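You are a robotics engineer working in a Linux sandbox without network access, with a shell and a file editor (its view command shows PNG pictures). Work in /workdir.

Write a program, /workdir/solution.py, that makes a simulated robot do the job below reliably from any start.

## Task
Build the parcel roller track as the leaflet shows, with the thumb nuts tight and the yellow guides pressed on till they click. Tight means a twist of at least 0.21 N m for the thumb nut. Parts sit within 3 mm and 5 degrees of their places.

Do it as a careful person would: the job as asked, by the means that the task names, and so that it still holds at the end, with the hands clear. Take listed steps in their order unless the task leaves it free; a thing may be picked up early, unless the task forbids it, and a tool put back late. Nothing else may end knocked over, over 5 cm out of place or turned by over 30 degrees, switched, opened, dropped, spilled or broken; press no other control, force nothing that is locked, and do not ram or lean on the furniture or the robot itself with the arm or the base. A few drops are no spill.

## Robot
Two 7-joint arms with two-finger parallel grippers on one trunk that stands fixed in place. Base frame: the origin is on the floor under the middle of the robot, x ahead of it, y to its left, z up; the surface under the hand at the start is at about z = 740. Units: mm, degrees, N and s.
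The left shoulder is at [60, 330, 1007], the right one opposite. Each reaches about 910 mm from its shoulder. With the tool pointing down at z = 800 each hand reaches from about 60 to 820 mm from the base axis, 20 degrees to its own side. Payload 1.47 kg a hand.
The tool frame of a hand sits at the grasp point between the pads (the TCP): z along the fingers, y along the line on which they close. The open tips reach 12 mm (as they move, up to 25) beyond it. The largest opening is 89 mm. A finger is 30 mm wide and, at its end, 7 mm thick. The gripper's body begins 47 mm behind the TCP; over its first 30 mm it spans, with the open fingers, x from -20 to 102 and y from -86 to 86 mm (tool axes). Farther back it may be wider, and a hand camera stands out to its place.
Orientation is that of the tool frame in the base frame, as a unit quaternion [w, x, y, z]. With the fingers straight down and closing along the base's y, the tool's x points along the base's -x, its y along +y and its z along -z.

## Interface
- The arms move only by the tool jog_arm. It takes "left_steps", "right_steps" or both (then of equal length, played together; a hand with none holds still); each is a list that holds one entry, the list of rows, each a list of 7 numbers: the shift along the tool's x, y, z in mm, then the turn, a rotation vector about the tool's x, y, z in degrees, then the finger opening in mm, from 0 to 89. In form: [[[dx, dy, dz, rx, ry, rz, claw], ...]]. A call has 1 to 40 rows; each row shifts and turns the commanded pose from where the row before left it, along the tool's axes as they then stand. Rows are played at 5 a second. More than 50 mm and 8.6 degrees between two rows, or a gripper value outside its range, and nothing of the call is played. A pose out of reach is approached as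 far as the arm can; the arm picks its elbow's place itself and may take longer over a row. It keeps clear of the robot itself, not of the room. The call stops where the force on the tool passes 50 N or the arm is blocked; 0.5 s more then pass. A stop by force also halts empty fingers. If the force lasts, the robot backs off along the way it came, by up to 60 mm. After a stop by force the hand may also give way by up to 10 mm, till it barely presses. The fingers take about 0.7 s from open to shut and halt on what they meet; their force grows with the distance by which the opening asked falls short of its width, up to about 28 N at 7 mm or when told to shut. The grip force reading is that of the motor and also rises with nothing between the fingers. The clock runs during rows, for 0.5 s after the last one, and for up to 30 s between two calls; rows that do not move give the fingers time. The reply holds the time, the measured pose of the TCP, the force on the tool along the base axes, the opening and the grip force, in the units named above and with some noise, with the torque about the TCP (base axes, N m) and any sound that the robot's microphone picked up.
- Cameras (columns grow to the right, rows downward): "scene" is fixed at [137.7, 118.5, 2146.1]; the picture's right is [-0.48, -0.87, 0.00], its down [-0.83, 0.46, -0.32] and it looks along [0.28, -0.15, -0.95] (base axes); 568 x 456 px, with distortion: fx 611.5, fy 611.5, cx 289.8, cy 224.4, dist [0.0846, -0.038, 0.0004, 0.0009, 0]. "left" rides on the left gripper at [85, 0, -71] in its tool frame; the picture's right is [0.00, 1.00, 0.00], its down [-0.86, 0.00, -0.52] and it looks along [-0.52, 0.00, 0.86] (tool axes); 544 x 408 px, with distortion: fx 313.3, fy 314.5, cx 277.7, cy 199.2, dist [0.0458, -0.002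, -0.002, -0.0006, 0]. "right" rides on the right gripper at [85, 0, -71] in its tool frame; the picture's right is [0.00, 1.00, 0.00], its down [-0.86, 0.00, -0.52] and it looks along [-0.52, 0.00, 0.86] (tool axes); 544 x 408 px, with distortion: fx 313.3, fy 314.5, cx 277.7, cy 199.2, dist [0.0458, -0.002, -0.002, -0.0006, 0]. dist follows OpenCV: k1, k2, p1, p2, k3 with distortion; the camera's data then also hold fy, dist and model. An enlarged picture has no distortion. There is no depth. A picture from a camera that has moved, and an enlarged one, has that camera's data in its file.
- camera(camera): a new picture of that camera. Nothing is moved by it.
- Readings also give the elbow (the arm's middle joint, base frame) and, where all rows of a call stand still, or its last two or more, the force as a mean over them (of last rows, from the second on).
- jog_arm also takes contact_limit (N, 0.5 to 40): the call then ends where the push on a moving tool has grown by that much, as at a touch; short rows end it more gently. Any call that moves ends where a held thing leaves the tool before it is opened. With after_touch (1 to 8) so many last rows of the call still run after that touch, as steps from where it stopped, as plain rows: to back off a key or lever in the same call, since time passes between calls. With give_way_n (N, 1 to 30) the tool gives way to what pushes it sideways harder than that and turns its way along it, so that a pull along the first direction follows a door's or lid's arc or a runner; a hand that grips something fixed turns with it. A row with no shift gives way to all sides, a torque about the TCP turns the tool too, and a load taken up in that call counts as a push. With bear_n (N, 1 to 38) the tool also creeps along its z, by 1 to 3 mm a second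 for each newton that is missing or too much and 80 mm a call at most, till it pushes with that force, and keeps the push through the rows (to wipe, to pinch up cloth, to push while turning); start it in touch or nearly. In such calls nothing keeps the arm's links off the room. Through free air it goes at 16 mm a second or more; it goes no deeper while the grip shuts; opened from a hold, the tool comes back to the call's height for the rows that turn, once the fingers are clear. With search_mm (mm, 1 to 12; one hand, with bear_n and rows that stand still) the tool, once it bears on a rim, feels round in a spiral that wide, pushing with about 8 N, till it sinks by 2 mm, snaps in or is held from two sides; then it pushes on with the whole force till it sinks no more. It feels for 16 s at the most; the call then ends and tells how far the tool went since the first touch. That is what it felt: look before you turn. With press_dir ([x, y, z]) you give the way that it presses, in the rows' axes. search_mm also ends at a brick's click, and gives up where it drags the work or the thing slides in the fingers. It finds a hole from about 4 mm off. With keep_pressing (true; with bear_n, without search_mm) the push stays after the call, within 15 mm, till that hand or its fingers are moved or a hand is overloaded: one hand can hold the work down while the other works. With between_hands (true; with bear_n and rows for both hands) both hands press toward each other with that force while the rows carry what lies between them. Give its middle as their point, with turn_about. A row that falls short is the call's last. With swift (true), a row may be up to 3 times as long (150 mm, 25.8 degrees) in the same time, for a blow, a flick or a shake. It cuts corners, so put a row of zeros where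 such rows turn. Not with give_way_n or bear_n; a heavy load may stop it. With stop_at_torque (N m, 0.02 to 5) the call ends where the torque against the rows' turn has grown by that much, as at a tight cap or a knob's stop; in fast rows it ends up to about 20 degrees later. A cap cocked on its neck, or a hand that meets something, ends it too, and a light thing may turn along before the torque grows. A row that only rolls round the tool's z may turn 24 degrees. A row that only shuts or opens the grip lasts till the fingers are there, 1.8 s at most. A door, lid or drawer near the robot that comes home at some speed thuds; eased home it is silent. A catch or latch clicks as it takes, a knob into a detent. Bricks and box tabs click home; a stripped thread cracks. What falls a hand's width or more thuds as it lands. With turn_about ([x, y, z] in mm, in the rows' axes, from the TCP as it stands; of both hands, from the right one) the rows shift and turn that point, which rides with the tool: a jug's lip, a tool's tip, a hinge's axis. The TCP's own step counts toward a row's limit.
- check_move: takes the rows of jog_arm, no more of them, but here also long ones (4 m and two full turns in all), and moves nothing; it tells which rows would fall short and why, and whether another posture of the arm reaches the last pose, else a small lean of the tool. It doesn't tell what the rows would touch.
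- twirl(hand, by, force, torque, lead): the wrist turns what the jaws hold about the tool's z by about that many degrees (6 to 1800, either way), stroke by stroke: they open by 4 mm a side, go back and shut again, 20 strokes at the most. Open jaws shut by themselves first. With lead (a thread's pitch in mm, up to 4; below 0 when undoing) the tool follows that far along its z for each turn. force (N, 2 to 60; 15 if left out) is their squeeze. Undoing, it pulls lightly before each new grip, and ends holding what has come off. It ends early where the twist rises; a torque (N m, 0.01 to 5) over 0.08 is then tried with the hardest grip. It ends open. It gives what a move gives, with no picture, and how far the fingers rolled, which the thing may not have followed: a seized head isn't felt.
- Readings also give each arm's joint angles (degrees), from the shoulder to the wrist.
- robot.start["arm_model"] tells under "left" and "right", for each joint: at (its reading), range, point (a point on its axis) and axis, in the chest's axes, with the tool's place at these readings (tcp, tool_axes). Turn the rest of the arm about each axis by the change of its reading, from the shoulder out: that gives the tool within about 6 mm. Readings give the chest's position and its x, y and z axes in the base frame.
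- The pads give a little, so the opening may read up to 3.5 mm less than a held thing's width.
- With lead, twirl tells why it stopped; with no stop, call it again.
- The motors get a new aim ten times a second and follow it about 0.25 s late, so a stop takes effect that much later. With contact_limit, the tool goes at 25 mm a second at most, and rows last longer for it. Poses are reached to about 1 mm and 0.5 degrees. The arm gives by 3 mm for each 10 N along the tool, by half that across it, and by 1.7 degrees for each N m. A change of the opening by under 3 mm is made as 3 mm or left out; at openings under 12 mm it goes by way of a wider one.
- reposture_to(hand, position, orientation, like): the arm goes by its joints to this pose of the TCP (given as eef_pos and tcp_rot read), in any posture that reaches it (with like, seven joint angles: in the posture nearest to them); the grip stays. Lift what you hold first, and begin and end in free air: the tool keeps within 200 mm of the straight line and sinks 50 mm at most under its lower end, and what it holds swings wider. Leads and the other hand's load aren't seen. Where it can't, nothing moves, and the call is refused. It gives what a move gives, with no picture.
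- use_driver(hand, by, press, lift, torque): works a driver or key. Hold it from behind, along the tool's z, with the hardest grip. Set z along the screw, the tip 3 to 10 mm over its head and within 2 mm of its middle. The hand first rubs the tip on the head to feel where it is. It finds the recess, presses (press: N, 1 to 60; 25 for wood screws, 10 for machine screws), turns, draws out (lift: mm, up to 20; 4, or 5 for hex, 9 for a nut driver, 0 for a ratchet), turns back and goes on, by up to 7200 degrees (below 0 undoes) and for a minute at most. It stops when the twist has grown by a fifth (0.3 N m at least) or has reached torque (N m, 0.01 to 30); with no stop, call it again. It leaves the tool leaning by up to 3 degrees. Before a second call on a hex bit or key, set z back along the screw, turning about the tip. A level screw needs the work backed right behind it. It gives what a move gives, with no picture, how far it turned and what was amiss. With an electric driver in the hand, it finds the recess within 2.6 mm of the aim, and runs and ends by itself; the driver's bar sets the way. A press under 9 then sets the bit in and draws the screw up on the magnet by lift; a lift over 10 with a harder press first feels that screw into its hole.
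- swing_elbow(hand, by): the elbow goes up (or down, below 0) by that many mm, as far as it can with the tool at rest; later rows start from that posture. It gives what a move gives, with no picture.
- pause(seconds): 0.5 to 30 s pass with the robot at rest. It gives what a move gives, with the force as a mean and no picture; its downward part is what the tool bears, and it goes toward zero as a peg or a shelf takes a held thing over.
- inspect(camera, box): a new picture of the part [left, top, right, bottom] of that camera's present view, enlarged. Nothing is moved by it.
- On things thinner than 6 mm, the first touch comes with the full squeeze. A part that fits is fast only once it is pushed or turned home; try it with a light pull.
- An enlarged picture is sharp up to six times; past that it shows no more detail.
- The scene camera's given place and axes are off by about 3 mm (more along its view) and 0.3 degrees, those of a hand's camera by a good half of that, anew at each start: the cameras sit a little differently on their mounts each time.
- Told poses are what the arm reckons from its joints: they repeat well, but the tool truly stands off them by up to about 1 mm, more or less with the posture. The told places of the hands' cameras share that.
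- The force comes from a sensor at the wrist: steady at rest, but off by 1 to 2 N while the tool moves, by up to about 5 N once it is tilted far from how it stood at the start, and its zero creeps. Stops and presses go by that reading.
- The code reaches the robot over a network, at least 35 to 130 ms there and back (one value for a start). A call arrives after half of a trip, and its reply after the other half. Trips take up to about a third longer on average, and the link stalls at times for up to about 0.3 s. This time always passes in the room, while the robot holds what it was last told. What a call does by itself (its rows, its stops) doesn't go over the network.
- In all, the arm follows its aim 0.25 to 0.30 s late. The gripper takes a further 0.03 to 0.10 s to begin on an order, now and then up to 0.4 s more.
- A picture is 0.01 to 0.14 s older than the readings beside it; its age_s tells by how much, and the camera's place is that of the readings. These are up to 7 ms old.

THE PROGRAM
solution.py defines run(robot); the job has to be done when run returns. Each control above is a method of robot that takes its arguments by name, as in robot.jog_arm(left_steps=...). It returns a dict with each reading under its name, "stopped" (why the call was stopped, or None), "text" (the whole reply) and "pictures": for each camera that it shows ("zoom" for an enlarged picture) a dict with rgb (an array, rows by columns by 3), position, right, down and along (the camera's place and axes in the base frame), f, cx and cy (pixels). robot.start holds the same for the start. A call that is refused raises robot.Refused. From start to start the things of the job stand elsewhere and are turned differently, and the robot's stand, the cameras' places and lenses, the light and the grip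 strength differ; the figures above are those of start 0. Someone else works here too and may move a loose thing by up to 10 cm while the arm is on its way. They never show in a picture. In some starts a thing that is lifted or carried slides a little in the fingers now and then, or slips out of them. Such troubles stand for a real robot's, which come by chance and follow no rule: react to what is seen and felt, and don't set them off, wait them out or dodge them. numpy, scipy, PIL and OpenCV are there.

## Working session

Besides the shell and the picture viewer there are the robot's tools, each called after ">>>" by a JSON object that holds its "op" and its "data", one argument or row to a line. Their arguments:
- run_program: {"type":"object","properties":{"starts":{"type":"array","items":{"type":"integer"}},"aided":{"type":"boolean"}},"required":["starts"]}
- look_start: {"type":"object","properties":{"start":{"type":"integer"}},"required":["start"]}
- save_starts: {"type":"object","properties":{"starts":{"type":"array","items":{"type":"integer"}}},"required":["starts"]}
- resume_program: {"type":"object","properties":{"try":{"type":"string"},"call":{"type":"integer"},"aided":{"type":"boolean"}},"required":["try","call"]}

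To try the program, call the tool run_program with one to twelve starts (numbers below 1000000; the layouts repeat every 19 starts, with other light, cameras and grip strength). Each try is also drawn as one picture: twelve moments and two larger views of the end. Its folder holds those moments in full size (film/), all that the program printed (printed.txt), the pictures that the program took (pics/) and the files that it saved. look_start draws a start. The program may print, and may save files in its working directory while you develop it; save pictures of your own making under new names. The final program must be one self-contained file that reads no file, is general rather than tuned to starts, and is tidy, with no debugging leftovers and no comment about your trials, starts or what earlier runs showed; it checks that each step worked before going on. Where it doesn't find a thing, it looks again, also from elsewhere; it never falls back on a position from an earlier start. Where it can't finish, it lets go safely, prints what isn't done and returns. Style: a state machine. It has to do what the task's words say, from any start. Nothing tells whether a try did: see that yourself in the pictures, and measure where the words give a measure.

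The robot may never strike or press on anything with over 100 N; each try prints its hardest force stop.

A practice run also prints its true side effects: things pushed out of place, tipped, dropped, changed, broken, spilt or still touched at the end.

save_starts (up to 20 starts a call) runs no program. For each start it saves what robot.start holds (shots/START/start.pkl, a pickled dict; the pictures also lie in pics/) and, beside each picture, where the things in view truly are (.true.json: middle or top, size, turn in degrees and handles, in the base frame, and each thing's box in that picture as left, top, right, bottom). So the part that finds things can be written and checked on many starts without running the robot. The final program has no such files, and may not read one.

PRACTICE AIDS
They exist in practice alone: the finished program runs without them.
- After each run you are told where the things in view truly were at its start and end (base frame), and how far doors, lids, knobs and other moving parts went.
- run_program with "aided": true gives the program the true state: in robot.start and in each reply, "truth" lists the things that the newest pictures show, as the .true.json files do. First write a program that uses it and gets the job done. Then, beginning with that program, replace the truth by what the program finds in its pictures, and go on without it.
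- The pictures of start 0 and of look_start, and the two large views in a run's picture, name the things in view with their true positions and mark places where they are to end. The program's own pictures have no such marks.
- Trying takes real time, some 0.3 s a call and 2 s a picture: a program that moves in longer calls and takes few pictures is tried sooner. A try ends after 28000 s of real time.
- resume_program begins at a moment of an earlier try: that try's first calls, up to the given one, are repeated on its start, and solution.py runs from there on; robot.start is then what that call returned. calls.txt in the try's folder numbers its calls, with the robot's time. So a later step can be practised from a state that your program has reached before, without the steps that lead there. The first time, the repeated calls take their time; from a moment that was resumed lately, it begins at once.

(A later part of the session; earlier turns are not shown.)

```bash
cd /workdir/dev/src; cat 40_arm.py 50_plan.py
```

```text
# --------------------------------------------------------------------------------------------
# Arms
# --------------------------------------------------------------------------------------------

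DOWN = turn(x=180)
WIDE_OPEN = 89.0
ARM_STRETCH, WRIST_OFFSET, WRIST_TO_TCP, ROLL_LIMIT = 640.0, 76.0, 247.0, 150.0
GIVE_DOWN, GIVE_ACROSS = 0.4, 0.15      # mm per N
PARK_JOINTS = [-30, -10, 0, 130, 0, 60, 0]


class Trouble(Exception):
    """A step did not work; the job has to look at the table again."""


def tool_pose(position, heading, lean=0.0):
    """Fingers down and the camera toward heading; lean tips the fingers toward the camera's side."""
    return shift(*position) @ turn(z=heading) @ DOWN @ turn(y=lean)


class Arm:
    """One arm with its gripper and camera. aim is the pose last commanded."""

    def __init__(self, robot, side):
        self.robot, self.side, self.reading = robot, side, robot.start
        chest = make_pose(robot.start["chest position"], np.transpose(robot.start["chest axes"]))
        self.shoulder = place(chest, robot.start["arm_model"][side]["point"][0])
        outward = math.copysign(1.0, self.shoulder[1])
        self.park_pose = tool_pose(self.shoulder + (200, 190 * outward, -7), 30 * outward)
        self.aim, self.opening = self.pose, self.width
        self.mount_fix, self.clicks = None, 0
        self.lens = self.view_of(robot.start["pictures"][side])

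    @property
    def pose(self):
        w, x, y, z = self.reading[self.side + "_tcp_rot"]
        return make_pose(self.reading[self.side + "_eef_pos"],
                         Rotation.from_quat([x, y, z, w]).as_matrix())

    @property
    def width(self):
        return float(self.reading[self.side + "_width"])

    @property
    def force(self):
        return np.array(self.reading[self.side + "_contact_force"], float)

    @property
    def torque(self):
        return np.array(self.reading[self.side + "_wrist_torque"], float)

    @property
    def parked(self):
        return apart(self.aim, self.park_pose) < 20

    @property
    def grips(self):
        """Whether the fingers are shut on something."""
        return self.opening == 0 and self.width > 3

    def azimuth(self, point):
        return heading_of(point - self.shoulder)

    def slack(self, tool):
        """By how many mm the pose lies within reach; below 0 it does not."""
        wrist = tool[:3, 3] - WRIST_TO_TCP * tool[:3, 2] - self.shoulder
        x, y, z = wrist @ tool[:3, :3]
        if abs(math.degrees(math.atan2(y, x))) > ROLL_LIMIT:
            return -100.0
        return ARM_STRETCH - math.hypot(z, math.hypot(x, y) - WRIST_OFFSET)

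    def strain(self, tool):
        """A cost for working at the pose and just above it; infinite out of reach."""
        slack = min(self.slack(tool), self.slack(raised(tool, 50)) + 4)
        if slack < 5:
            return math.inf
        return max(30 - slack, 0) / 15 + abs(wrap(heading_of(tool[:3, 0]) - self.azimuth(tool[:3, 3]))) / 120

    def path(self, start, end, shares):
        """Poses on the line from start to end; the camera swings round the far side of the wrist."""
        ends = []
        for pose in (start, end):
            axis = np.cross((0, 0, -1), pose[:3, 2])
            angle = math.degrees(math.atan2(np.linalg.norm(axis), -pose[2, 2]))
            tilt = axis * angle / max(np.linalg.norm(axis), 1e-12)
            outward = self.azimuth(pose[:3, 3])
            heading = outward + wrap(heading_of((turn(*-tilt) @ pose)[:3, 0]) - outward)
            ends.append(np.r_[pose[:3, 3], tilt, heading])
        return [twist(mix[:6]) @ turn(z=mix[6]) @ DOWN
                for mix in (ends[0] + share * (ends[1] - ends[0]) for share in shares)]

    def eased(self, start, end, step):
        """One pose per row, at most step apart, that starts and ends gently."""
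        coarse = self.path(start, end, np.linspace(0, 1, 9))
        swing = sum(np.linalg.norm(untwist(invert(a) @ b)[3:]) for a, b in zip(coarse, coarse[1:]))
        needed = max(apart(start, end) / step, swing / 7.8)
        for count in itertools.count(1):
            rank = np.arange(1, count + 1)
            sizes = np.minimum(0.4 * np.minimum(rank, rank[::-1]), 1.0)
            if sizes.sum() >= needed:
                return self.path(start, end, sizes.cumsum() / sizes.sum())

    def rows_to(self, poses, opening=None):
        """The rows that lead through the poses; they become the aim."""
        self.opening = self.opening if opening is None else float(opening)
        rows = []
        for pose in poses:
            rows.append([*untwist(invert(self.aim) @ pose).round(5).tolist(), self.opening])
            self.aim = pose
        return rows

    def play(self, rows, **options):
        """Plays the rows. Returns whether a touch that was asked for ended them."""
        for first in range(0, len(rows), 40):
            steps = {self.side + "_steps": [rows[first:first + 40]]}
            self.reading = self.robot.jog_arm(**steps, **options)
            self.clicks += bool(re.search("heard.*(snap|click)", self.reading["text"]))
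            why = self.reading["stopped"]
            if why and options and "as was asked" in why:
                return True
            if why:
                self.aim = self.pose
                raise Trouble(f"the {self.side} arm stopped: {why}")
        return False

    def move(self, *stations, opening=None, step=45.0):
        """Goes through free air by way of the stations. The fingers move once it has left the first."""
        rows = []
        for station in stations:
            if not np.allclose(station, self.aim):
                rows += self.rows_to([*self.eased(self.aim, station, step), station])
            self.opening = self.opening if opening is None else float(opening)
        self.play(rows or self.rows_to([self.aim] * 2))
        miss = untwist(invert(self.aim) @ self.pose)
        if np.linalg.norm(miss[:3]) > 6 or np.linalg.norm(miss[3:]) > 3:
            self.aim = self.pose
            raise Trouble(f"the {self.side} arm fell short")
        self.aim = self.aim @ twist(miss * (1.0 if np.linalg.norm(miss[:3]) > 1.8 else 0.2))

    def feel(self, offset, limit, step=3.0):
        """Shifts the tool by offset until something pushes back. Returns whether it did."""
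        start, offset = self.aim, np.asarray(offset, float)
        count = math.ceil(np.linalg.norm(offset) / step)
        rows = self.rows_to([shift(*offset * k / count) @ start for k in range(1, count + 1)])
        touched = self.play(rows, contact_limit=limit)
        if touched:
            gone = (self.pose[:3, 3] - start[:3, 3]) @ offset / (offset @ offset)
            self.aim = shift(*offset * gone) @ start
        return touched

    def press(self, force):
        """From a touch, pushes down up to this force or till it clicks, and eases off again."""
        idle, clicks = self.force, self.clicks
        for _ in range(25):
            push = self.force - idle
            if self.clicks > clicks or push[2] >= force:
                break
            down = np.clip(GIVE_DOWN * (force - push[2]), 1.5, 4.0)
            self.play(self.rows_to([shift(*GIVE_ACROSS * push[:2], -down) @ self.aim] * 3))
        self.play(self.rows_to([*self.eased(self.aim, self.pose, 20), self.pose]))

    def set_fingers(self, opening):
        self.play(self.rows_to([self.aim] * 2, opening))

    def reposture(self, pose):
        x, y, z, w = Rotation.from_matrix(pose[:3, :3]).as_quat().tolist()
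        self.reading = self.robot.reposture_to(hand=self.side, position=pose[:3, 3].tolist(),
                                               orientation=[w, x, y, z], like=PARK_JOINTS)
        self.aim = pose if apart(pose, self.pose) < 3 else self.pose

    def view_of(self, picture):
        """The picture as a view, with the camera's mount corrected and the fingers masked."""
        view = View(picture)
        if self.mount_fix is not None:
            view.pose = view.pose @ self.mount_fix
        view.blind = view.mask([place(self.pose, corners) for corners in finger_blocks(self.width)])
        return view

    def look(self):
        picture = self.robot.camera(camera=self.side)["pictures"][self.side]
        if self.mount_fix is None and self.width > WIDE_OPEN - 1:
            self.calibrate(View(picture))
        return self.view_of(picture)

    def calibrate(self, view):
        """Finds how the camera truly sits from where it sees the wide open fingers."""
        nominal = self.pose @ CAMERA_TILT
        rough = search(view, OPEN_FINGER_TIPS, nominal, (6, 6, 6, 0, 0, 0))
        fit = refine([view], OPEN_FINGER_TIPS, rough, (4, 4, 4, 0.05, 0.05, 0.2), prior=nominal)
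        if fit.match > 0.55:
            self.mount_fix = invert(view.pose) @ nominal @ invert(fit.pose) @ view.pose

    def viewpoint(self, corners, heading):
        """The best tool pose from which the camera sees all the corners, or None."""
        centre, found = corners.mean(axis=0), []
        outward = self.azimuth(centre)
        for way, lean, distance in itertools.product(
                (outward, *(heading + 45 * k for k in range(-4, 4))),
                (0, 15, 30, 45), (170, 210, 250, 300, 360)):
            tool = tool_pose((0, 0, 0), way, lean)
            camera = tool @ CAMERA_IN_TOOL
            ray = camera[:3, :3] @ (0, -0.1, 1)
            tool[:3, 3] = centre - distance * ray - camera[:3, 3]
            self.lens.pose = tool @ CAMERA_IN_TOOL
            if (tool[2, 3] > 850 and self.slack(tool) > 3
                    and self.lens.shows(self.lens.pixel(corners), 14).all()):
                cost = distance / 100 + abs(wrap(way - heading)) / 45 + abs(lean - 10) / 25
                found.append((cost, tool))
        return min(found, key=lambda entry: entry[0])[1] if found else None


def scene_view(robot):
    """The scene camera's whole picture, put together from enlarged parts."""
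    whole = robot.camera(camera="scene")["pictures"]["scene"]
    height, width = whole["rgb"].shape[:2]
    boxes = [[round(left * width), round(top * height),
              round((left + 0.375) * width), round((top + 0.375) * height)]
             for left, top in itertools.product((0.0, 0.3125, 0.625), repeat=2)]
    return stitch(whole, [robot.inspect(camera="scene", box=box)["pictures"]["zoom"] for box in boxes])
# --------------------------------------------------------------------------------------------
# Planning
# --------------------------------------------------------------------------------------------

LEANS = (0, 10, -10, 20, -20, 30, 45, 60)
RELEASE_GAP = 6.0                       # by which the fingers open to let go
MEETING = shift(450, 0, 950)            # where one hand passes a part to the other
STROKE, THREAD_PITCH = 70.0, 1.25


@dataclass
class Plan:
    """How an arm takes a part, and where the part is to go."""
    arm: Arm
    part: Part
    grip: np.ndarray        # the tool's pose
    goal: np.ndarray        # the part's pose
    cost: float
    opening: float = WIDE_OPEN

    @property
    def held(self):
        return invert(self.grip) @ self.part.pose


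def tilt_of(tool):
    return angle_between(tool[:3, 2], (0, 0, -1))


def grip_pose(lie, pose, spot, flip=0, lean=0):
    """The tool's pose that grips a part at a spot along its x."""
    inset = 5.0
    return (pose @ shift(spot, 0, lie.shape.high[2] - lie.depth + inset) @ turn(z=flip) @ DOWN
            @ turn(y=lean) @ shift(z=inset - tip_reach(lie.width)))


def unrolled(pose):
    """The pose turned about its x until its y is level."""
    return pose @ turn(x=-math.degrees(math.atan2(pose[2, 1], pose[2, 2])))


def grips(arm, part, table):
    """The ways in which the arm can grip the part, as plans without a goal."""
    lie = part.lie
    for way in range(0, 180, 30) if lie.is_round else (0,):
        turned = replace(part, pose=unrolled(part.pose @ turn(z=way)))
        for spot, flip, lean in itertools.product(lie.spots, (0, 180), LEANS):
            grip = grip_pose(lie, turned.pose, spot, flip, lean)
            failures = sum(apart(grip, failed) < 18 and abs(grip[:3, 1] @ failed[:3, 1]) > 0.95
                           for failed in table.failed_grips)
            cost = arm.strain(grip) + abs(spot) / 22 + abs(lean) / 15 + 0.5 * arm.parked + 3 * failures
            if cost < math.inf:
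                yield Plan(arm, turned, grip, None, cost)


def make_room(plan, things, goal_things=None):
    """Sets the plan's opening and lifts its grip so that the hand is clear. Returns whether it is."""
    lie, lean = plan.part.lie, math.asin(min(1.0, abs(plan.held[2, 0])))
    least = max(0.0, overlap([(lie.shape, plan.part.pose)], place(plan.grip, hand_points(lie.width + 7)), 2.5))
    if goal_things:
        hand = place(plan.goal @ invert(plan.held), hand_points(lie.width + RELEASE_GAP))
        least = max(least, overlap(goal_things, hand, 0.5) / max(goal_rise(plan), 1e-3))
    for gap, spare in ((20, 6), (13, 6), (8, 6), (8, 0)):
        hands = np.vstack([hand_points(lie.width + more) for more in (0, gap, gap + spare)])
        lift = max(least, overlap(things, place(plan.grip, hands), 1.0))
        if lift <= 15 * math.sin(lean) + 2:
            plan.grip, plan.opening = raised(plan.grip, lift), lie.width + gap
            plan.cost += lift / 4 + (spare == 0)
            return True
    return False


def goal_rise(plan):
    """How much higher the hand stands at the goal for each mm that it grips higher."""
    return float(plan.goal[2, :3] @ plan.part.pose[2, :3])


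def cheapest(plans, is_clear, tries=150):
    """The cheapest of the plans that is clear. The test may add to a plan's cost."""
    best = None
    for plan in sorted(plans, key=lambda plan: plan.cost)[:tries]:
        if best and plan.cost >= best.cost:
            break
        if is_clear(plan) and (not best or plan.cost < best.cost):
            best = plan
    return best


def carry_cost(arm, grip, tool):
    if tilt_of(tool) > 50:
        return math.inf
    return arm.strain(tool) + tilt_of(tool) / 30 + angle_between(grip[:3, 0], tool[:3, 0]) / 180


def plan_carry(arms, part, goals, table):
    """The best plan that takes the part to one of the goals, which are (cost, pose) pairs."""
    plans = []
    for plan in (plan for arm in arms for plan in grips(arm, part, table)):
        to_tool = invert(plan.held)
        for cost, goal in goals:
            cost += plan.cost + carry_cost(plan.arm, plan.grip, goal @ to_tool)
            if cost < math.inf:
                plans.append(replace(plan, goal=goal, cost=cost))
    things = table.things(but=part)
    return cheapest(plans, lambda plan: make_room(plan, things, things))


def slot_goals(table, slot):
    """The poses in which a part may be brought to the slot.

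    To gain reach, a long one may come a little rolled about its foot.
    """
    seat = raised(table.bed @ table.seat(slot), slot.kind.proud)
    foot = shift(z=slot.kind.upright.shape.low[2] + 2)
    ways = range(0, 360, 30) if slot.kind is NUT else (0, 180)
    rolls = np.arange(-15, 15.1, 1.5) if slot.kind.is_long else (0,)
    return [(abs(roll) / 4 + roll ** 2 / 20, seat @ turn(z=way) @ foot @ turn(x=roll) @ invert(foot))
            for way in ways for roll in rolls]


def mat_goals(table, part, tipped=False, count=8):
    """Poses on free spots of the mat, near where both arms reach. tipped stands the part's x up."""
    shape, goals = part.lie.shape, []
    reach = shape.size.max() / 2
    half = (reach + 8, 40) if part.kind.is_long else (reach + 25, reach + 25)
    room = block(*(np.linspace(-h, h, round(h / 3)) for h in half), (0.5,))
    foot = room[[0, -1]].clip(-140, 140)
    height = shape.high[0 if tipped else 2]
    things = table.things(but=part)
    spots = [(apart(spot, MEETING @ shift(z=-200)) / 100 + way / 30, spot) for x, y, way in
             itertools.product(range(-400, 401, 15), range(-190, 100, 20), (0, 90))
             for spot in [table.room @ shift(x, y, MAT_Z - BED_Z) @ turn(z=way)]]
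    for cost, spot in sorted(spots, key=lambda entry: entry[0]):
        on_mat = all(within(MAT_RANGES, point) for point in place(invert(table.room) @ spot, foot))
        if on_mat and overlap(things, place(spot, room), 0.0) <= 0:
            goals += [(cost, raised(spot, height) @ turn(z=way) @ turn(y=-90 * tipped))
                      for way in ((0, 180) if part.kind.is_long else range(0, 360, 45))]
            count -= 1
        if not count:
            break
    return goals


def plan_set_down(arm, part, held, goals, table):
    """The best of the goals for a part that is in the hand already, or None."""
    plans = [Plan(arm, part, goal @ invert(held), goal, cost + carry_cost(arm, arm.aim, goal @ invert(held)))
             for cost, goal in goals]
    hand, things = hand_points(round(part.lie.width + RELEASE_GAP)), table.things()
    best = cheapest([plan for plan in plans if plan.cost < math.inf],
                    lambda plan: overlap(things, place(plan.grip, hand), 0.0) < 1.5)
    return best.goal if best else None


def taker_grip(part, pose, spot):
    """The upright pose of a part held at the meeting, and the other hand's grip beside spot."""
    upright = pose @ turn(x=part.lie.roll)
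    along = (pose @ shift(spot))[:3, 3] - pose[:3, 3]
    spot = -math.copysign(75, along @ upright[:3, 0])
    return upright, grip_pose(part.kind.upright, upright, spot, 0 if upright[0, 0] > 0 else 180)


def plan_turn_over(arms, part, table):
    """The best plan by which one hand offers a long part so that the other gets it upright."""
    plans = []
    for giver, taker in (arms, arms[::-1]):
        roll = -math.copysign(part.lie.roll / 2, giver.shoulder[1])
        for plan, way in itertools.product(grips(giver, part, table), (0, 180)):
            goal = MEETING @ turn(x=roll) @ turn(z=way)
            offer, spot = goal @ invert(plan.held), invert(plan.held)[0, 3]
            upright, take = taker_grip(part, goal, spot)
            if (abs(spot) > 54 and upright[2, 2] > -0.1 and offer[0, 0] > 0.9
                    and min(giver.slack(offer), taker.slack(take)) > 20):
                plans.append(replace(plan, goal=goal, cost=plan.cost - abs(spot) / 20))
    things = table.things(but=part)
    return cheapest(plans, lambda plan: make_room(plan, things))


def plan_stroke(arms, point, table, slot):
    """The arm and the tool's pose, in mid stroke, for turning a nut that is gripped at point.

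    The fingers close across the rail; where the reach is short the tool leans outward.
    """
    plans = []
    for arm, way, tilt in itertools.product(arms, (0, 180), (0, 4, 8, 12, 16)):
        outward = turn(z=arm.azimuth(point))
        tool = (shift(*point) @ outward @ turn(y=-tilt) @ invert(outward)
                @ turn(z=heading_of(table.bed[:3, 0]) + way) @ DOWN @ shift(z=-21.3))
        strain = max(arm.strain(tool @ turn(z=end * STROKE / 2)) for end in (-1, 1))
        if strain < math.inf:
            plans.append(Plan(arm, None, tool, None, strain + tilt / 4 + arm.parked))
    things = table.things(but=slot)
    return cheapest(plans, lambda plan: overlap(things, place(plan.grip, hand_points(42)), 0.0) <= 0)


def plan_press(arms, point, table, slot):
    """The arm and the tool's pose for pressing on point with the tips of the shut fingers."""
    plans = []
    for arm, lean in itertools.product(arms, (0, 10, 20, 30, 40)):
        tool = tool_pose(point, arm.azimuth(point), lean) @ shift(14 * (lean > 0), 0, -tip_reach(0))
        if arm.strain(tool) < math.inf:
            plans.append(Plan(arm, None, tool, None, arm.strain(tool) + lean / 10 + arm.parked))
    things = table.things(but=slot)
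    return cheapest(plans, lambda plan: overlap(things, place(plan.grip, hand_points(0)), 0.0) <= 0)


def route(arm, target, points, things, margin, level=0.0):
    """Stations up, across and down, as low as lets the tool's points pass over the things."""
    level = max(level, min(arm.aim[2, 3], target[2, 3]))
    count = 3 + round(apart(arm.aim, target) / 12 + angle_between(arm.aim[:3, 0], target[:3, 0]) / 5)
    while True:
        ends = [raised(pose, max(0.0, level - pose[2, 3])) for pose in (arm.aim, target)]
        swept = np.vstack([place(pose, points) for pose in arm.path(*ends, np.linspace(0, 1, count))])
        lift = overlap(things, swept, margin)
        if lift <= 0:
            return [*ends, target]
        level += lift + 1


def peck_offsets(kind):
    """Small offsets from a place at which to feel for it, the nearest first."""
    steps = {tuple(np.multiply(k, np.sign(kind.pecks))) for k in itertools.product(range(-2, 3), repeat=3)}
    nearest = sorted(steps, key=lambda k: (np.square(k) @ (0.8, 0.9, 1), k))[:13]
    return [shift(x, y) @ turn(z=angle) for x, y, angle in np.multiply(nearest, kind.pecks)]
```

```bash
cd /workdir/dev/src; cat 60_job.py
```

```text
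# --------------------------------------------------------------------------------------------
# The job
# --------------------------------------------------------------------------------------------

MOST_TROUBLES, MOST_TRIES, MOST_STROKES = 20, 12, 42
TOUCH = 3.0                 # N
TIGHT = 0.27                # N m, with a margin over the 0.21 asked for
TORQUE_RISE = 0.0045         # N m per degree, once a thumb nut bears on its rail
GUIDE_PUSH, STOP_PUSH = 34.0, 24.0


class State(Enum):
    FIND_BED = auto()       # find the bed, and with it the mat
    SURVEY = auto()         # find the loose parts
    CHOOSE = auto()         # take the next place in the leaflet's order, and a part for it
    LOOK = auto()           # look at that part closely
    APPROACH = auto()       # plan, and bring the open hand over it
    GRIP = auto()
    TURN_OVER = auto()      # pass a long part that lay the wrong way up to the other hand
    SET_DOWN = auto()       # put it on the mat, to take it anew
    PLACE = auto()          # bring it to its place and feel it in
    CHECK = auto()          # see that it sits there
    TIGHTEN = auto()
    PRESS = auto()
    REVIEW = auto()         # look over the whole track after a step of the leaflet
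    RECOVER = auto()        # let go and get clear after a trouble
    END = auto()


def squared(held):
    """A part's pose in the tool frame once the pads have centred and aligned it."""
    x = held[:3, 0] * (1, 0, 1) / math.hypot(held[0, 0], held[2, 0])
    y = np.array([0.0, math.copysign(1.0, held[1, 1]), 0.0])
    return make_pose(held[:3, 3] * (1, 0, 1), np.c_[x, y, np.cross(x, y)])


class Job:
    """The state machine. Each state is the method of its name, and returns the next state."""

    def __init__(self, robot):
        self.robot = robot
        self.arms = [Arm(robot, side) for side in ("right", "left")]
        self.arm = self.arms[0]         # the one at work; the other is parked
        self.table, self.bed_known = None, False
        self.scene, self.scene_fix = None, np.eye(4)
        self.slot = self.part = self.plan = self.close_up = self.after_grip = None
        self.held = None                # the pose of self.part in the tool frame while it is held
        self.phantoms, self.reviewed, self.remarks = [], set(), []
        self.troubles = self.clicks_at_grip = 0

    def run(self):
        state = State.FIND_BED
        while state is not State.END:
            state = self.step(state)
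        slots = self.table.slots if self.table else make_slots()
        left = [f"{slot.kind.name} (place {number}) is not fitted"
                for number, slot in enumerate(slots, 1) if not slot.done] + self.remarks
        print("Not done: " + "; ".join(left) if left else "The roller track is built.")

    def step(self, state):
        try:
            return getattr(self, state.name.lower())()
        except (Trouble, self.robot.Refused) as trouble:
            print(f"Trouble in {state.name}: {trouble}")
            self.troubles += 1
            for arm in self.arms:
                if not isinstance(trouble, Trouble):
                    arm.aim = arm.pose
            if self.troubles > MOST_TROUBLES + 3:
                return State.END
            carrying = self.held is not None and self.arm.grips
            return State.SET_DOWN if carrying and state is not State.SET_DOWN else State.RECOVER

    # ---- moving and looking ----

    def go(self, arm, target, opening=None):
        """Takes the arm and its load to the target, over all that is in the way."""
        if arm is not self.arm:
            self.park()
            self.arm = arm
        things = self.table.things() if self.table else []
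        points = np.vstack([hand_points(round(width)) for width in (arm.width, opening or arm.width)])
        if self.held is None:
            level = 870 if math.dist(arm.aim[:2, 3], target[:2, 3]) > 120 else 0
            arm.move(*route(arm, target, points, things, 12, level), opening=opening)
        else:
            points = np.vstack([points, place(self.held, self.part.lie.shape.skin)])
            arm.move(*route(arm, target, points, things, 9), step=30)

    def park(self):
        if not self.arm.parked:
            self.go(self.arm, self.arm.park_pose, WIDE_OPEN)

    def view_of(self, corners, arm, heading=None):
        """A hand camera's view of the corners; that arm's if it can get there."""
        for arm in sorted(self.arms, key=lambda other: other is not arm):
            way = heading_of(arm.aim[:3, 0]) if heading is None else heading
            tool = arm.viewpoint(corners, way)
            if tool is not None:
                self.go(arm, tool, WIDE_OPEN)
                return arm.look()
        raise Trouble("no hand camera can see the place")

    def nearer_arm(self, point):
        return min(self.arms, key=lambda arm: math.dist(arm.shoulder, point))

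    def overviews(self):
        """Views of the table: the scene camera's, then the hand cameras' patch by patch."""
        if self.scene is None:
            if self.table:
                self.park()
            for arm in self.arms:
                arm.reposture(arm.park_pose)
            self.scene = scene_view(self.robot)
            self.scene.pose = self.scene_fix @ self.scene.pose
        yield self.scene
        for y, x in itertools.product((-480, -160, 160, 480), (470, 700)):
            patch = place(shift(x, y, MAT_Z), block((-110, 110), (-150, 150), (0,)))
            arm = self.nearer_arm(patch.mean(axis=0))
            if arm.viewpoint(patch, 0) is not None:
                yield self.view_of(patch, arm, 0)

    def locate_track(self, view, reach=5):
        """Updates the bed's pose from a hand camera's view of it and its rails."""
        table = self.table
        others = table.laid(NUT, ROLLER, GUIDE, STOP)
        if self.held is not None:
            others.append((self.part.lie.shape, self.arm.pose @ self.held))
        prior = shift(*table.bed[:2, 3], BED_Z) @ turn(z=heading_of(table.bed[:3, 0]))
        rough = search(view, table.track, prior, (reach, reach, 0, 0, 0, reach / 4), others)
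        spread = (reach / 3, reach / 3, 0.7, 0.01, 0.01, reach / 12)
        fit = refine([view], table.track, rough, spread, others, prior)
        self.bed_known = fit.match > SEEN
        if not self.bed_known:
            raise Trouble("the bed is not where it was")
        table.bed = fit.pose

    def locate_held(self, view):
        """Updates how the part sits in the fingers, where it may have slid or swung.

        Returns whether the view shows it there.
        """
        lie, tool, fits = self.part.lie, self.arm.pose, []
        featureless = self.part.kind is GUIDE and abs(invert(self.held)[0, 3]) < 45     # no end in view
        along = 0 if featureless else 12
        spread = (along / 4 or 0.02, 0.3, 1, 0.05, 1, 0.2)
        for way in lie.ways if lie.is_round else (0,):
            kept = refine([view], lie.shape, tool @ self.held @ turn(z=way), spread)
            rough = search(view, lie.shape, kept.pose, (along, 1.5, 12, 0, 10, 0))
            slid = refine([view], lie.shape, rough, spread)
            fits += [(kept.match + 0.1, kept, way), (slid.match, slid, way)]
        _, fit, way = max(fits, key=lambda entry: entry[0])
        if fit.match > PLAINLY_SEEN:
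            self.held = invert(tool) @ fit.pose @ turn(z=-way)
        return fit.match > PLAINLY_SEEN

    def locate_laid(self, view, slot):
        """The pose, in the bed's frame, in which the view shows the slot's part; or None."""
        table, shape = self.table, slot.kind.upright.shape
        others, expected = table.assembly(but=slot), table.bed @ slot.found
        rough = search(view, shape, expected, (6, 6, 0, 0, 0, 30 if slot.kind is NUT else 2), others)
        fit = refine([view], shape, rough, (1, 1, 1, 0.1, 1, 10), others, expected)
        return invert(table.bed) @ fit.pose if fit.match > SEEN else None

    def make_plan(self):
        """How to take the part, and the state that follows the grip."""
        part, table = self.part, self.table
        if part.lie is part.kind.upright:
            plan, after = plan_carry(self.arms, part, slot_goals(table, self.slot), table), State.PLACE
        elif part.kind.is_long:
            plan, after = plan_turn_over(self.arms, part, table), State.TURN_OVER
        else:
            plan, after = plan_carry(self.arms, part, mat_goals(table, part, True), table), State.SET_DOWN
        if plan is None:
            plan, after = plan_carry(self.arms, part, mat_goals(table, part), table), State.SET_DOWN
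        return plan, after

    def update_part(self, part):
        self.table.loose = [part] + [other for other in self.table.loose if other is not self.part
                                     and not (other.kind is part.kind and clash(other, part))]
        self.part = part

    def let_go(self):
        self.arm.set_fingers(round(self.part.lie.width + RELEASE_GAP))
        self.held = None

    def finish_slot(self):
        kind, self.slot.done = self.slot.kind, True
        if kind in self.reviewed or not all(slot.done for slot in self.table.slots_of(kind)):
            return State.CHOOSE
        return State.REVIEW

    # ---- states ----

    def find_bed(self):
        self.scene = None
        view, seen = next(((view, pose) for view in self.overviews()
                           for pose in [find_bed(view)] if pose is not None), (None, None))
        if seen is None:
            raise Trouble("the bed is nowhere to be seen")
        first = self.table is None
        if first:
            self.table = Table(shift(*seen[:2, 3], BED_Z) @ turn(z=heading_of(seen[:3, 0])))
        self.table.bed = seen
        self.locate_track(self.view_of(place(seen, BED.box), self.arm, 0), reach=12)
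        if first:
            self.table.room = raised(self.table.bed, BED_Z - self.table.bed[2, 3])
        if view is self.scene:
            fix = self.table.bed @ invert(seen)
            self.scene_fix, view.pose = fix @ self.scene_fix, fix @ view.pose
        return State.SURVEY

    def survey(self):
        table, found = self.table, []
        wanted = next((slot.kind for slot in table.slots if slot.found is None), None)
        for view in self.overviews():
            self.scene = None
            found += [part for part in find_parts(view, table, self.phantoms)
                      if not any(clash(part, other) for other in found)]
            table.loose = list(found)
            if wanted is None or any(part.kind is wanted for part in found):
                return State.CHOOSE
        self.phantoms, self.troubles = [], self.troubles + MOST_TROUBLES // 3
        raise Trouble(f"no {wanted.name} is to be seen")

    def choose(self):
        table = self.table
        self.slot = next((slot for slot in table.slots if not slot.done), None)
        if self.slot is None or self.slot.tries >= MOST_TRIES:
            self.park()
            return State.END
        self.slot.tries += 1
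        if self.slot.found is not None:
            return State.CHECK
        parts = [part for part in table.loose if part.kind is self.slot.kind]
        if not parts:
            return State.SURVEY
        distances = [[apart(part.pose, table.bed @ slot.home) ** 2 * (1.2 if slot is self.slot else 1)
                      for part in parts] for slot in table.empty_slots(self.slot.kind)[:len(parts)]]
        self.part = parts[linear_sum_assignment(distances)[1][0]]
        return State.LOOK

    def look(self):
        guess, kind, table = self.part, self.part.kind, self.table
        plan, _ = self.make_plan()
        arm = plan.arm if plan else self.nearer_arm(guess.pose[:3, 3])
        heading = heading_of(plan.grip[:3, 0]) if plan else 0
        view = self.view_of(place(guess.pose, guess.lie.shape.box), arm, heading)
        part, fit = fit_best(view, kind, look_alikes(kind, guess.pose), table, True)
        if fit.match < PLAINLY_SEEN:
            paint_out_assembly(view, table)
            nearby = bar_candidates(view, kind.paint, kind.bar, guess.pose, [(-240, 240)] * 2, 3)
            part, fit = fit_best(view, kind, [*nearby, guess.pose], table, True)
        if fit.match < SEEN:
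            self.phantoms.append(guess)
            raise Trouble(f"the {kind.name} is not where it seemed to be")
        self.close_up = view
        self.update_part(fit_closely([view], part, table))
        return State.APPROACH if apart(part.pose, guess.pose) < 25 else State.CHOOSE

    def approach(self):
        part = self.part
        plan, self.after_grip = self.make_plan()
        if plan is None:
            self.phantoms.append(part)
            raise Trouble(f"no hand can get at the {part.kind.name}")
        self.go(plan.arm, raised(plan.grip, part.lie.depth + 40), plan.opening)
        view, shape, others = plan.arm.look(), part.lie.shape, self.table.assembly()
        rough = search(view, shape, part.pose, (5, 5, 0, 0, 0, 2), others)
        fit = refine([view], shape, rough, (3, *LEVEL_SPREAD[1:]), others)
        if fit.match < SEEN:
            return State.CHOOSE
        self.update_part(fit_closely([self.close_up, view], replace(part, pose=fit.pose), self.table))
        if self.part.lie is not part.lie or apart(self.part.pose, part.pose) > 6:
            return State.CHOOSE
        moved = unrolled(self.part.pose) @ invert(unrolled(part.pose))
        if part.lie.is_round or angle_between(moved[:3, 0], (1, 0, 0)) > 90:
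            moved = shift(*self.part.pose[:3, 3] - part.pose[:3, 3])
        self.plan = replace(plan, grip=moved @ plan.grip, part=replace(plan.part, pose=moved @ plan.part.pose))
        return State.GRIP

    def grip(self):
        arm, plan, part = self.arm, self.plan, self.part
        above = part.lie.depth + 5
        self.table.failed_grips.append(plan.grip)
        arm.move(raised(plan.grip, above))
        if arm.feel((0, 0, -above), TOUCH + 1, step=4) and arm.pose[2, 3] > plan.grip[2, 3] + 4:
            raise Trouble(f"the fingers met something on their way to the {part.kind.name}")
        arm.set_fingers(0)
        if not -4.5 < arm.width - part.lie.width < 3:
            width = arm.width
            arm.set_fingers(plan.opening)
            raise Trouble(f"the fingers shut to {width} mm on the {part.kind.name}")
        self.table.failed_grips.pop()
        self.held = squared(invert(arm.pose) @ plan.part.pose)
        self.clicks_at_grip = sum(arm.clicks for arm in self.arms)
        self.table.loose.remove(part)
        if part.kind is ROLLER:
            self.table.chocks.append(levelled(part.pose))
        return self.after_grip

    def turn_over(self):
        giver, part = self.arm, self.part
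        taker = next(arm for arm in self.arms if arm is not giver)
        offer = self.plan.goal @ invert(self.held)
        giver.move(raised(giver.aim, 70), step=30)
        giver.move(offer, step=30)
        if not self.locate_held(giver.look()) and not giver.grips:
            raise Trouble(f"the {part.kind.name} has left the fingers")
        upright, take = taker_grip(part, giver.pose @ self.held, invert(self.held)[0, 3])
        ready = take @ shift(z=-70)
        try:
            taker.move(ready, opening=45)
            taker.move(take @ shift(z=-30))
            if taker.feel(30 * take[:3, 2], TOUCH + 1):
                raise Trouble(f"the other hand bumped into the {part.kind.name}")
            taker.set_fingers(0)
            if not -4.5 < taker.width - part.kind.upright.width < 3:
                raise Trouble(f"the other hand missed the {part.kind.name}")
        except Trouble:
            taker.set_fingers(45)
            taker.move(ready, taker.park_pose)
            raise
        self.part, self.arm = Part(part.kind, part.kind.upright, upright), taker
        self.held, self.plan = squared(invert(taker.pose) @ upright), None
        giver.set_fingers(50)
        giver.move(giver.aim @ shift(z=-70), giver.park_pose)
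        return State.SET_DOWN

    def set_down(self):
        arm, part, table = self.arm, self.part, self.table
        tipped = self.plan is not None and abs(self.plan.goal[2, 0]) > 0.9
        goal = plan_set_down(arm, part, self.held, mat_goals(table, part, tipped), table)
        if goal is None:
            raise Trouble(f"there is no room to set the {part.kind.name} down")
        self.go(arm, raised(goal, 25) @ invert(self.held))
        above = 8 if self.locate_held(arm.look()) else 25
        arm.move(raised(goal, above) @ invert(self.held))
        arm.feel((0, 0, -above - 12), TOUCH, step=2)
        self.let_go()
        table.loose.append(Part(part.kind, part.kind.upright, goal @ turn(y=90)) if tipped
                           else replace(part, pose=goal))
        arm.move(raised(arm.aim, 45))
        return State.CHOOSE if self.bed_known else State.FIND_BED

    def place(self):
        arm, slot, table, kind = self.arm, self.slot, self.table, self.slot.kind
        in_bed = invert(table.bed) @ self.plan.goal
        leeway = 3.2 + kind.upright.shape.high[1] * abs(in_bed[2, 1]) * (kind is not ROLLER)
        self.go(arm, raised(self.plan.goal, kind.entry + 10) @ invert(self.held))
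        for peck in peck_offsets(kind):
            view = arm.look()
            if not self.locate_held(view):
                raise Trouble(f"the {kind.name} is not in the fingers as it was")
            self.locate_track(view)
            tool = table.bed @ in_bed @ peck @ invert(self.held)
            hand = place(tool, hand_points(round(kind.upright.width + RELEASE_GAP)))
            if arm.slack(tool) < 0 or overlap(table.things(), hand, 0.0) > 2:
                raise Trouble(f"the {kind.name} has slid too far in the fingers")
            arm.move(raised(tool, kind.entry + 4), step=20)
            touched = arm.feel((0, 0, -kind.entry - 8), TOUCH, step=2)
            if touched and kind is STOP:
                arm.press(STOP_PUSH)
            if touched and arm.pose[2, 3] - tool[2, 3] < leeway:
                self.let_go()
                slot.found = raised(table.seat(slot), kind.proud)
                return State.CHECK
            arm.move(raised(arm.aim, tool[2, 3] + kind.entry + 10 - arm.aim[2, 3]), step=20)
        raise Trouble(f"the {kind.name} does not go into its place")

    def check(self):
        slot, table, kind = self.slot, self.table, self.slot.kind
        shape = kind.upright.shape
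        view = self.view_of(place(table.bed @ slot.found, shape.box), self.arm)
        self.locate_track(view)
        found = self.locate_laid(view, slot)
        if found is not None:
            sideways, high, angle = table.misfit(slot, found)
            fits = sideways < 2.3 and high < kind.proud + 3.3 and angle < (2 if kind.is_long else 6)
        if found is None or not (fits or (slot.engaged and sideways < 6)):
            print(f"The {kind.name} does not sit in its place; it is taken again.")
            table.record(slot, None)
            slot.engaged = False
            return State.SURVEY
        table.record(slot, found)
        if kind is NUT:
            return State.TIGHTEN
        return State.PRESS if kind in (GUIDE, STOP) else self.finish_slot()

    def tighten(self):
        slot, table = self.slot, self.table
        height = float(np.clip(slot.found[2, 3] - slot.home[2, 3], 0, NUT.proud))
        point = place(table.bed @ slot.home, (0, 0, NUT.upright.shape.high[2] - 7 + height))
        plan = plan_stroke(self.arms, point, table, slot)
        if plan is None:
            raise Trouble("no hand can turn the thumb nut")
        arm, middle, opening = plan.arm, plan.grip, 42
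        self.go(arm, raised(middle @ turn(z=-STROKE / 2), 25), opening)
        if arm.feel((0, 0, -25), TOUCH + 1, step=4):
            raise Trouble("the fingers met something on their way to the thumb nut")
        arm.set_fingers(opening)
        idle_force, idle_torque, slot.engaged = arm.force, arm.torque, True
        stroke, turned, strokes = STROKE, 0.0, 0
        while strokes < MOST_STROKES:
            rows = []
            for _ in range(3 if height > 1.5 else 1):
                sink = min(height, THREAD_PITCH * stroke / 360)
                height, middle, strokes = height - sink, raised(middle, -sink), strokes + 1
                arc = [middle @ turn(z=angle) for angle in np.linspace(0, stroke, 4) - STROKE / 2]
                back = [middle @ turn(z=angle) for angle in np.linspace(turned, 0, 4)[1:] - STROKE / 2]
                rows += arm.rows_to([arm.aim, *back], opening) + arm.rows_to([*arc, arc[-1]], 0)
                turned = stroke
            arm.play(rows + arm.rows_to([arm.aim]))
            if not -4.5 < arm.width - NUT.upright.width < 5:
                raise Trouble("the thumb nut is not between the fingers")
            force = arm.force - idle_force
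            torque = (arm.torque - idle_torque + np.cross(arm.pose[:3, 3] - point, force) / 1000)[2]
            if torque >= TIGHT:
                arm.set_fingers(opening)
                slot.found = slot.home
                return self.finish_slot()
            stroke = min(STROKE, (TIGHT + 0.1 - torque) / TORQUE_RISE + 8)
            middle = shift(*GIVE_ACROSS / 2 * force[:2]) @ middle
        raise Trouble("the thumb nut does not get tight")

    def press(self):
        slot, table, kind = self.slot, self.table, self.slot.kind
        top = place(table.bed @ slot.found, (0, 0, kind.upright.shape.high[2]))
        plan = plan_press(self.arms, top, table, slot)
        if plan is None:
            raise Trouble(f"no hand can press on the {kind.name}")
        arm, slot.engaged = plan.arm, True
        self.go(arm, raised(plan.grip, 20), 0)
        if not arm.feel((0, 0, -30), TOUCH, step=2):
            raise Trouble(f"the {kind.name} is not under the fingers")
        arm.press(GUIDE_PUSH if kind is GUIDE else STOP_PUSH)
        high = arm.pose[2, 3] - plan.grip[2, 3] + slot.found[2, 3] - slot.home[2, 3]
        arm.move(raised(arm.aim, 25))
        if high > 2.8 or (kind is GUIDE and sum(arm.clicks for arm in self.arms) == self.clicks_at_grip):
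            raise Trouble(f"the {kind.name} has not gone home")
        slot.found = raised(slot.found, slot.home[2, 3] - slot.found[2, 3])
        return self.finish_slot()

    def review(self):
        table, kind = self.table, self.slot.kind
        view = self.view_of(place(table.bed, BED.box), self.arm, 0)
        self.locate_track(view)
        self.reviewed.add(kind)
        self.remarks = []
        for slot in table.slots:
            if slot.found is not None:
                found = self.locate_laid(view, slot)
                sideways, high, angle = table.misfit(slot, found) if found is not None else [math.inf] * 3
                if sideways < 3 and high < 3 and angle < 5:
                    if slot.kind is RAIL and kind is NUT:
                        table.record(slot, found)
                elif slot.kind is kind:
                    slot.done = False
                else:
                    self.remarks.append(f"a {slot.kind.name} may have left its place")
        return State.CHOOSE

    def recover(self):
        arm, self.scene = self.arm, None
        if self.held is not None and arm.grips:
            arm.feel((0, 0, TABLE_Z - arm.aim[2, 3]), TOUCH, step=4)
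        self.held = None
        arm.set_fingers(min(round(arm.width + RELEASE_GAP), WIDE_OPEN))
        self.park()
        if self.troubles > MOST_TROUBLES:
            return State.END
        return State.SURVEY if self.bed_known else State.FIND_BED


def run(robot):
    Job(robot).run()
```

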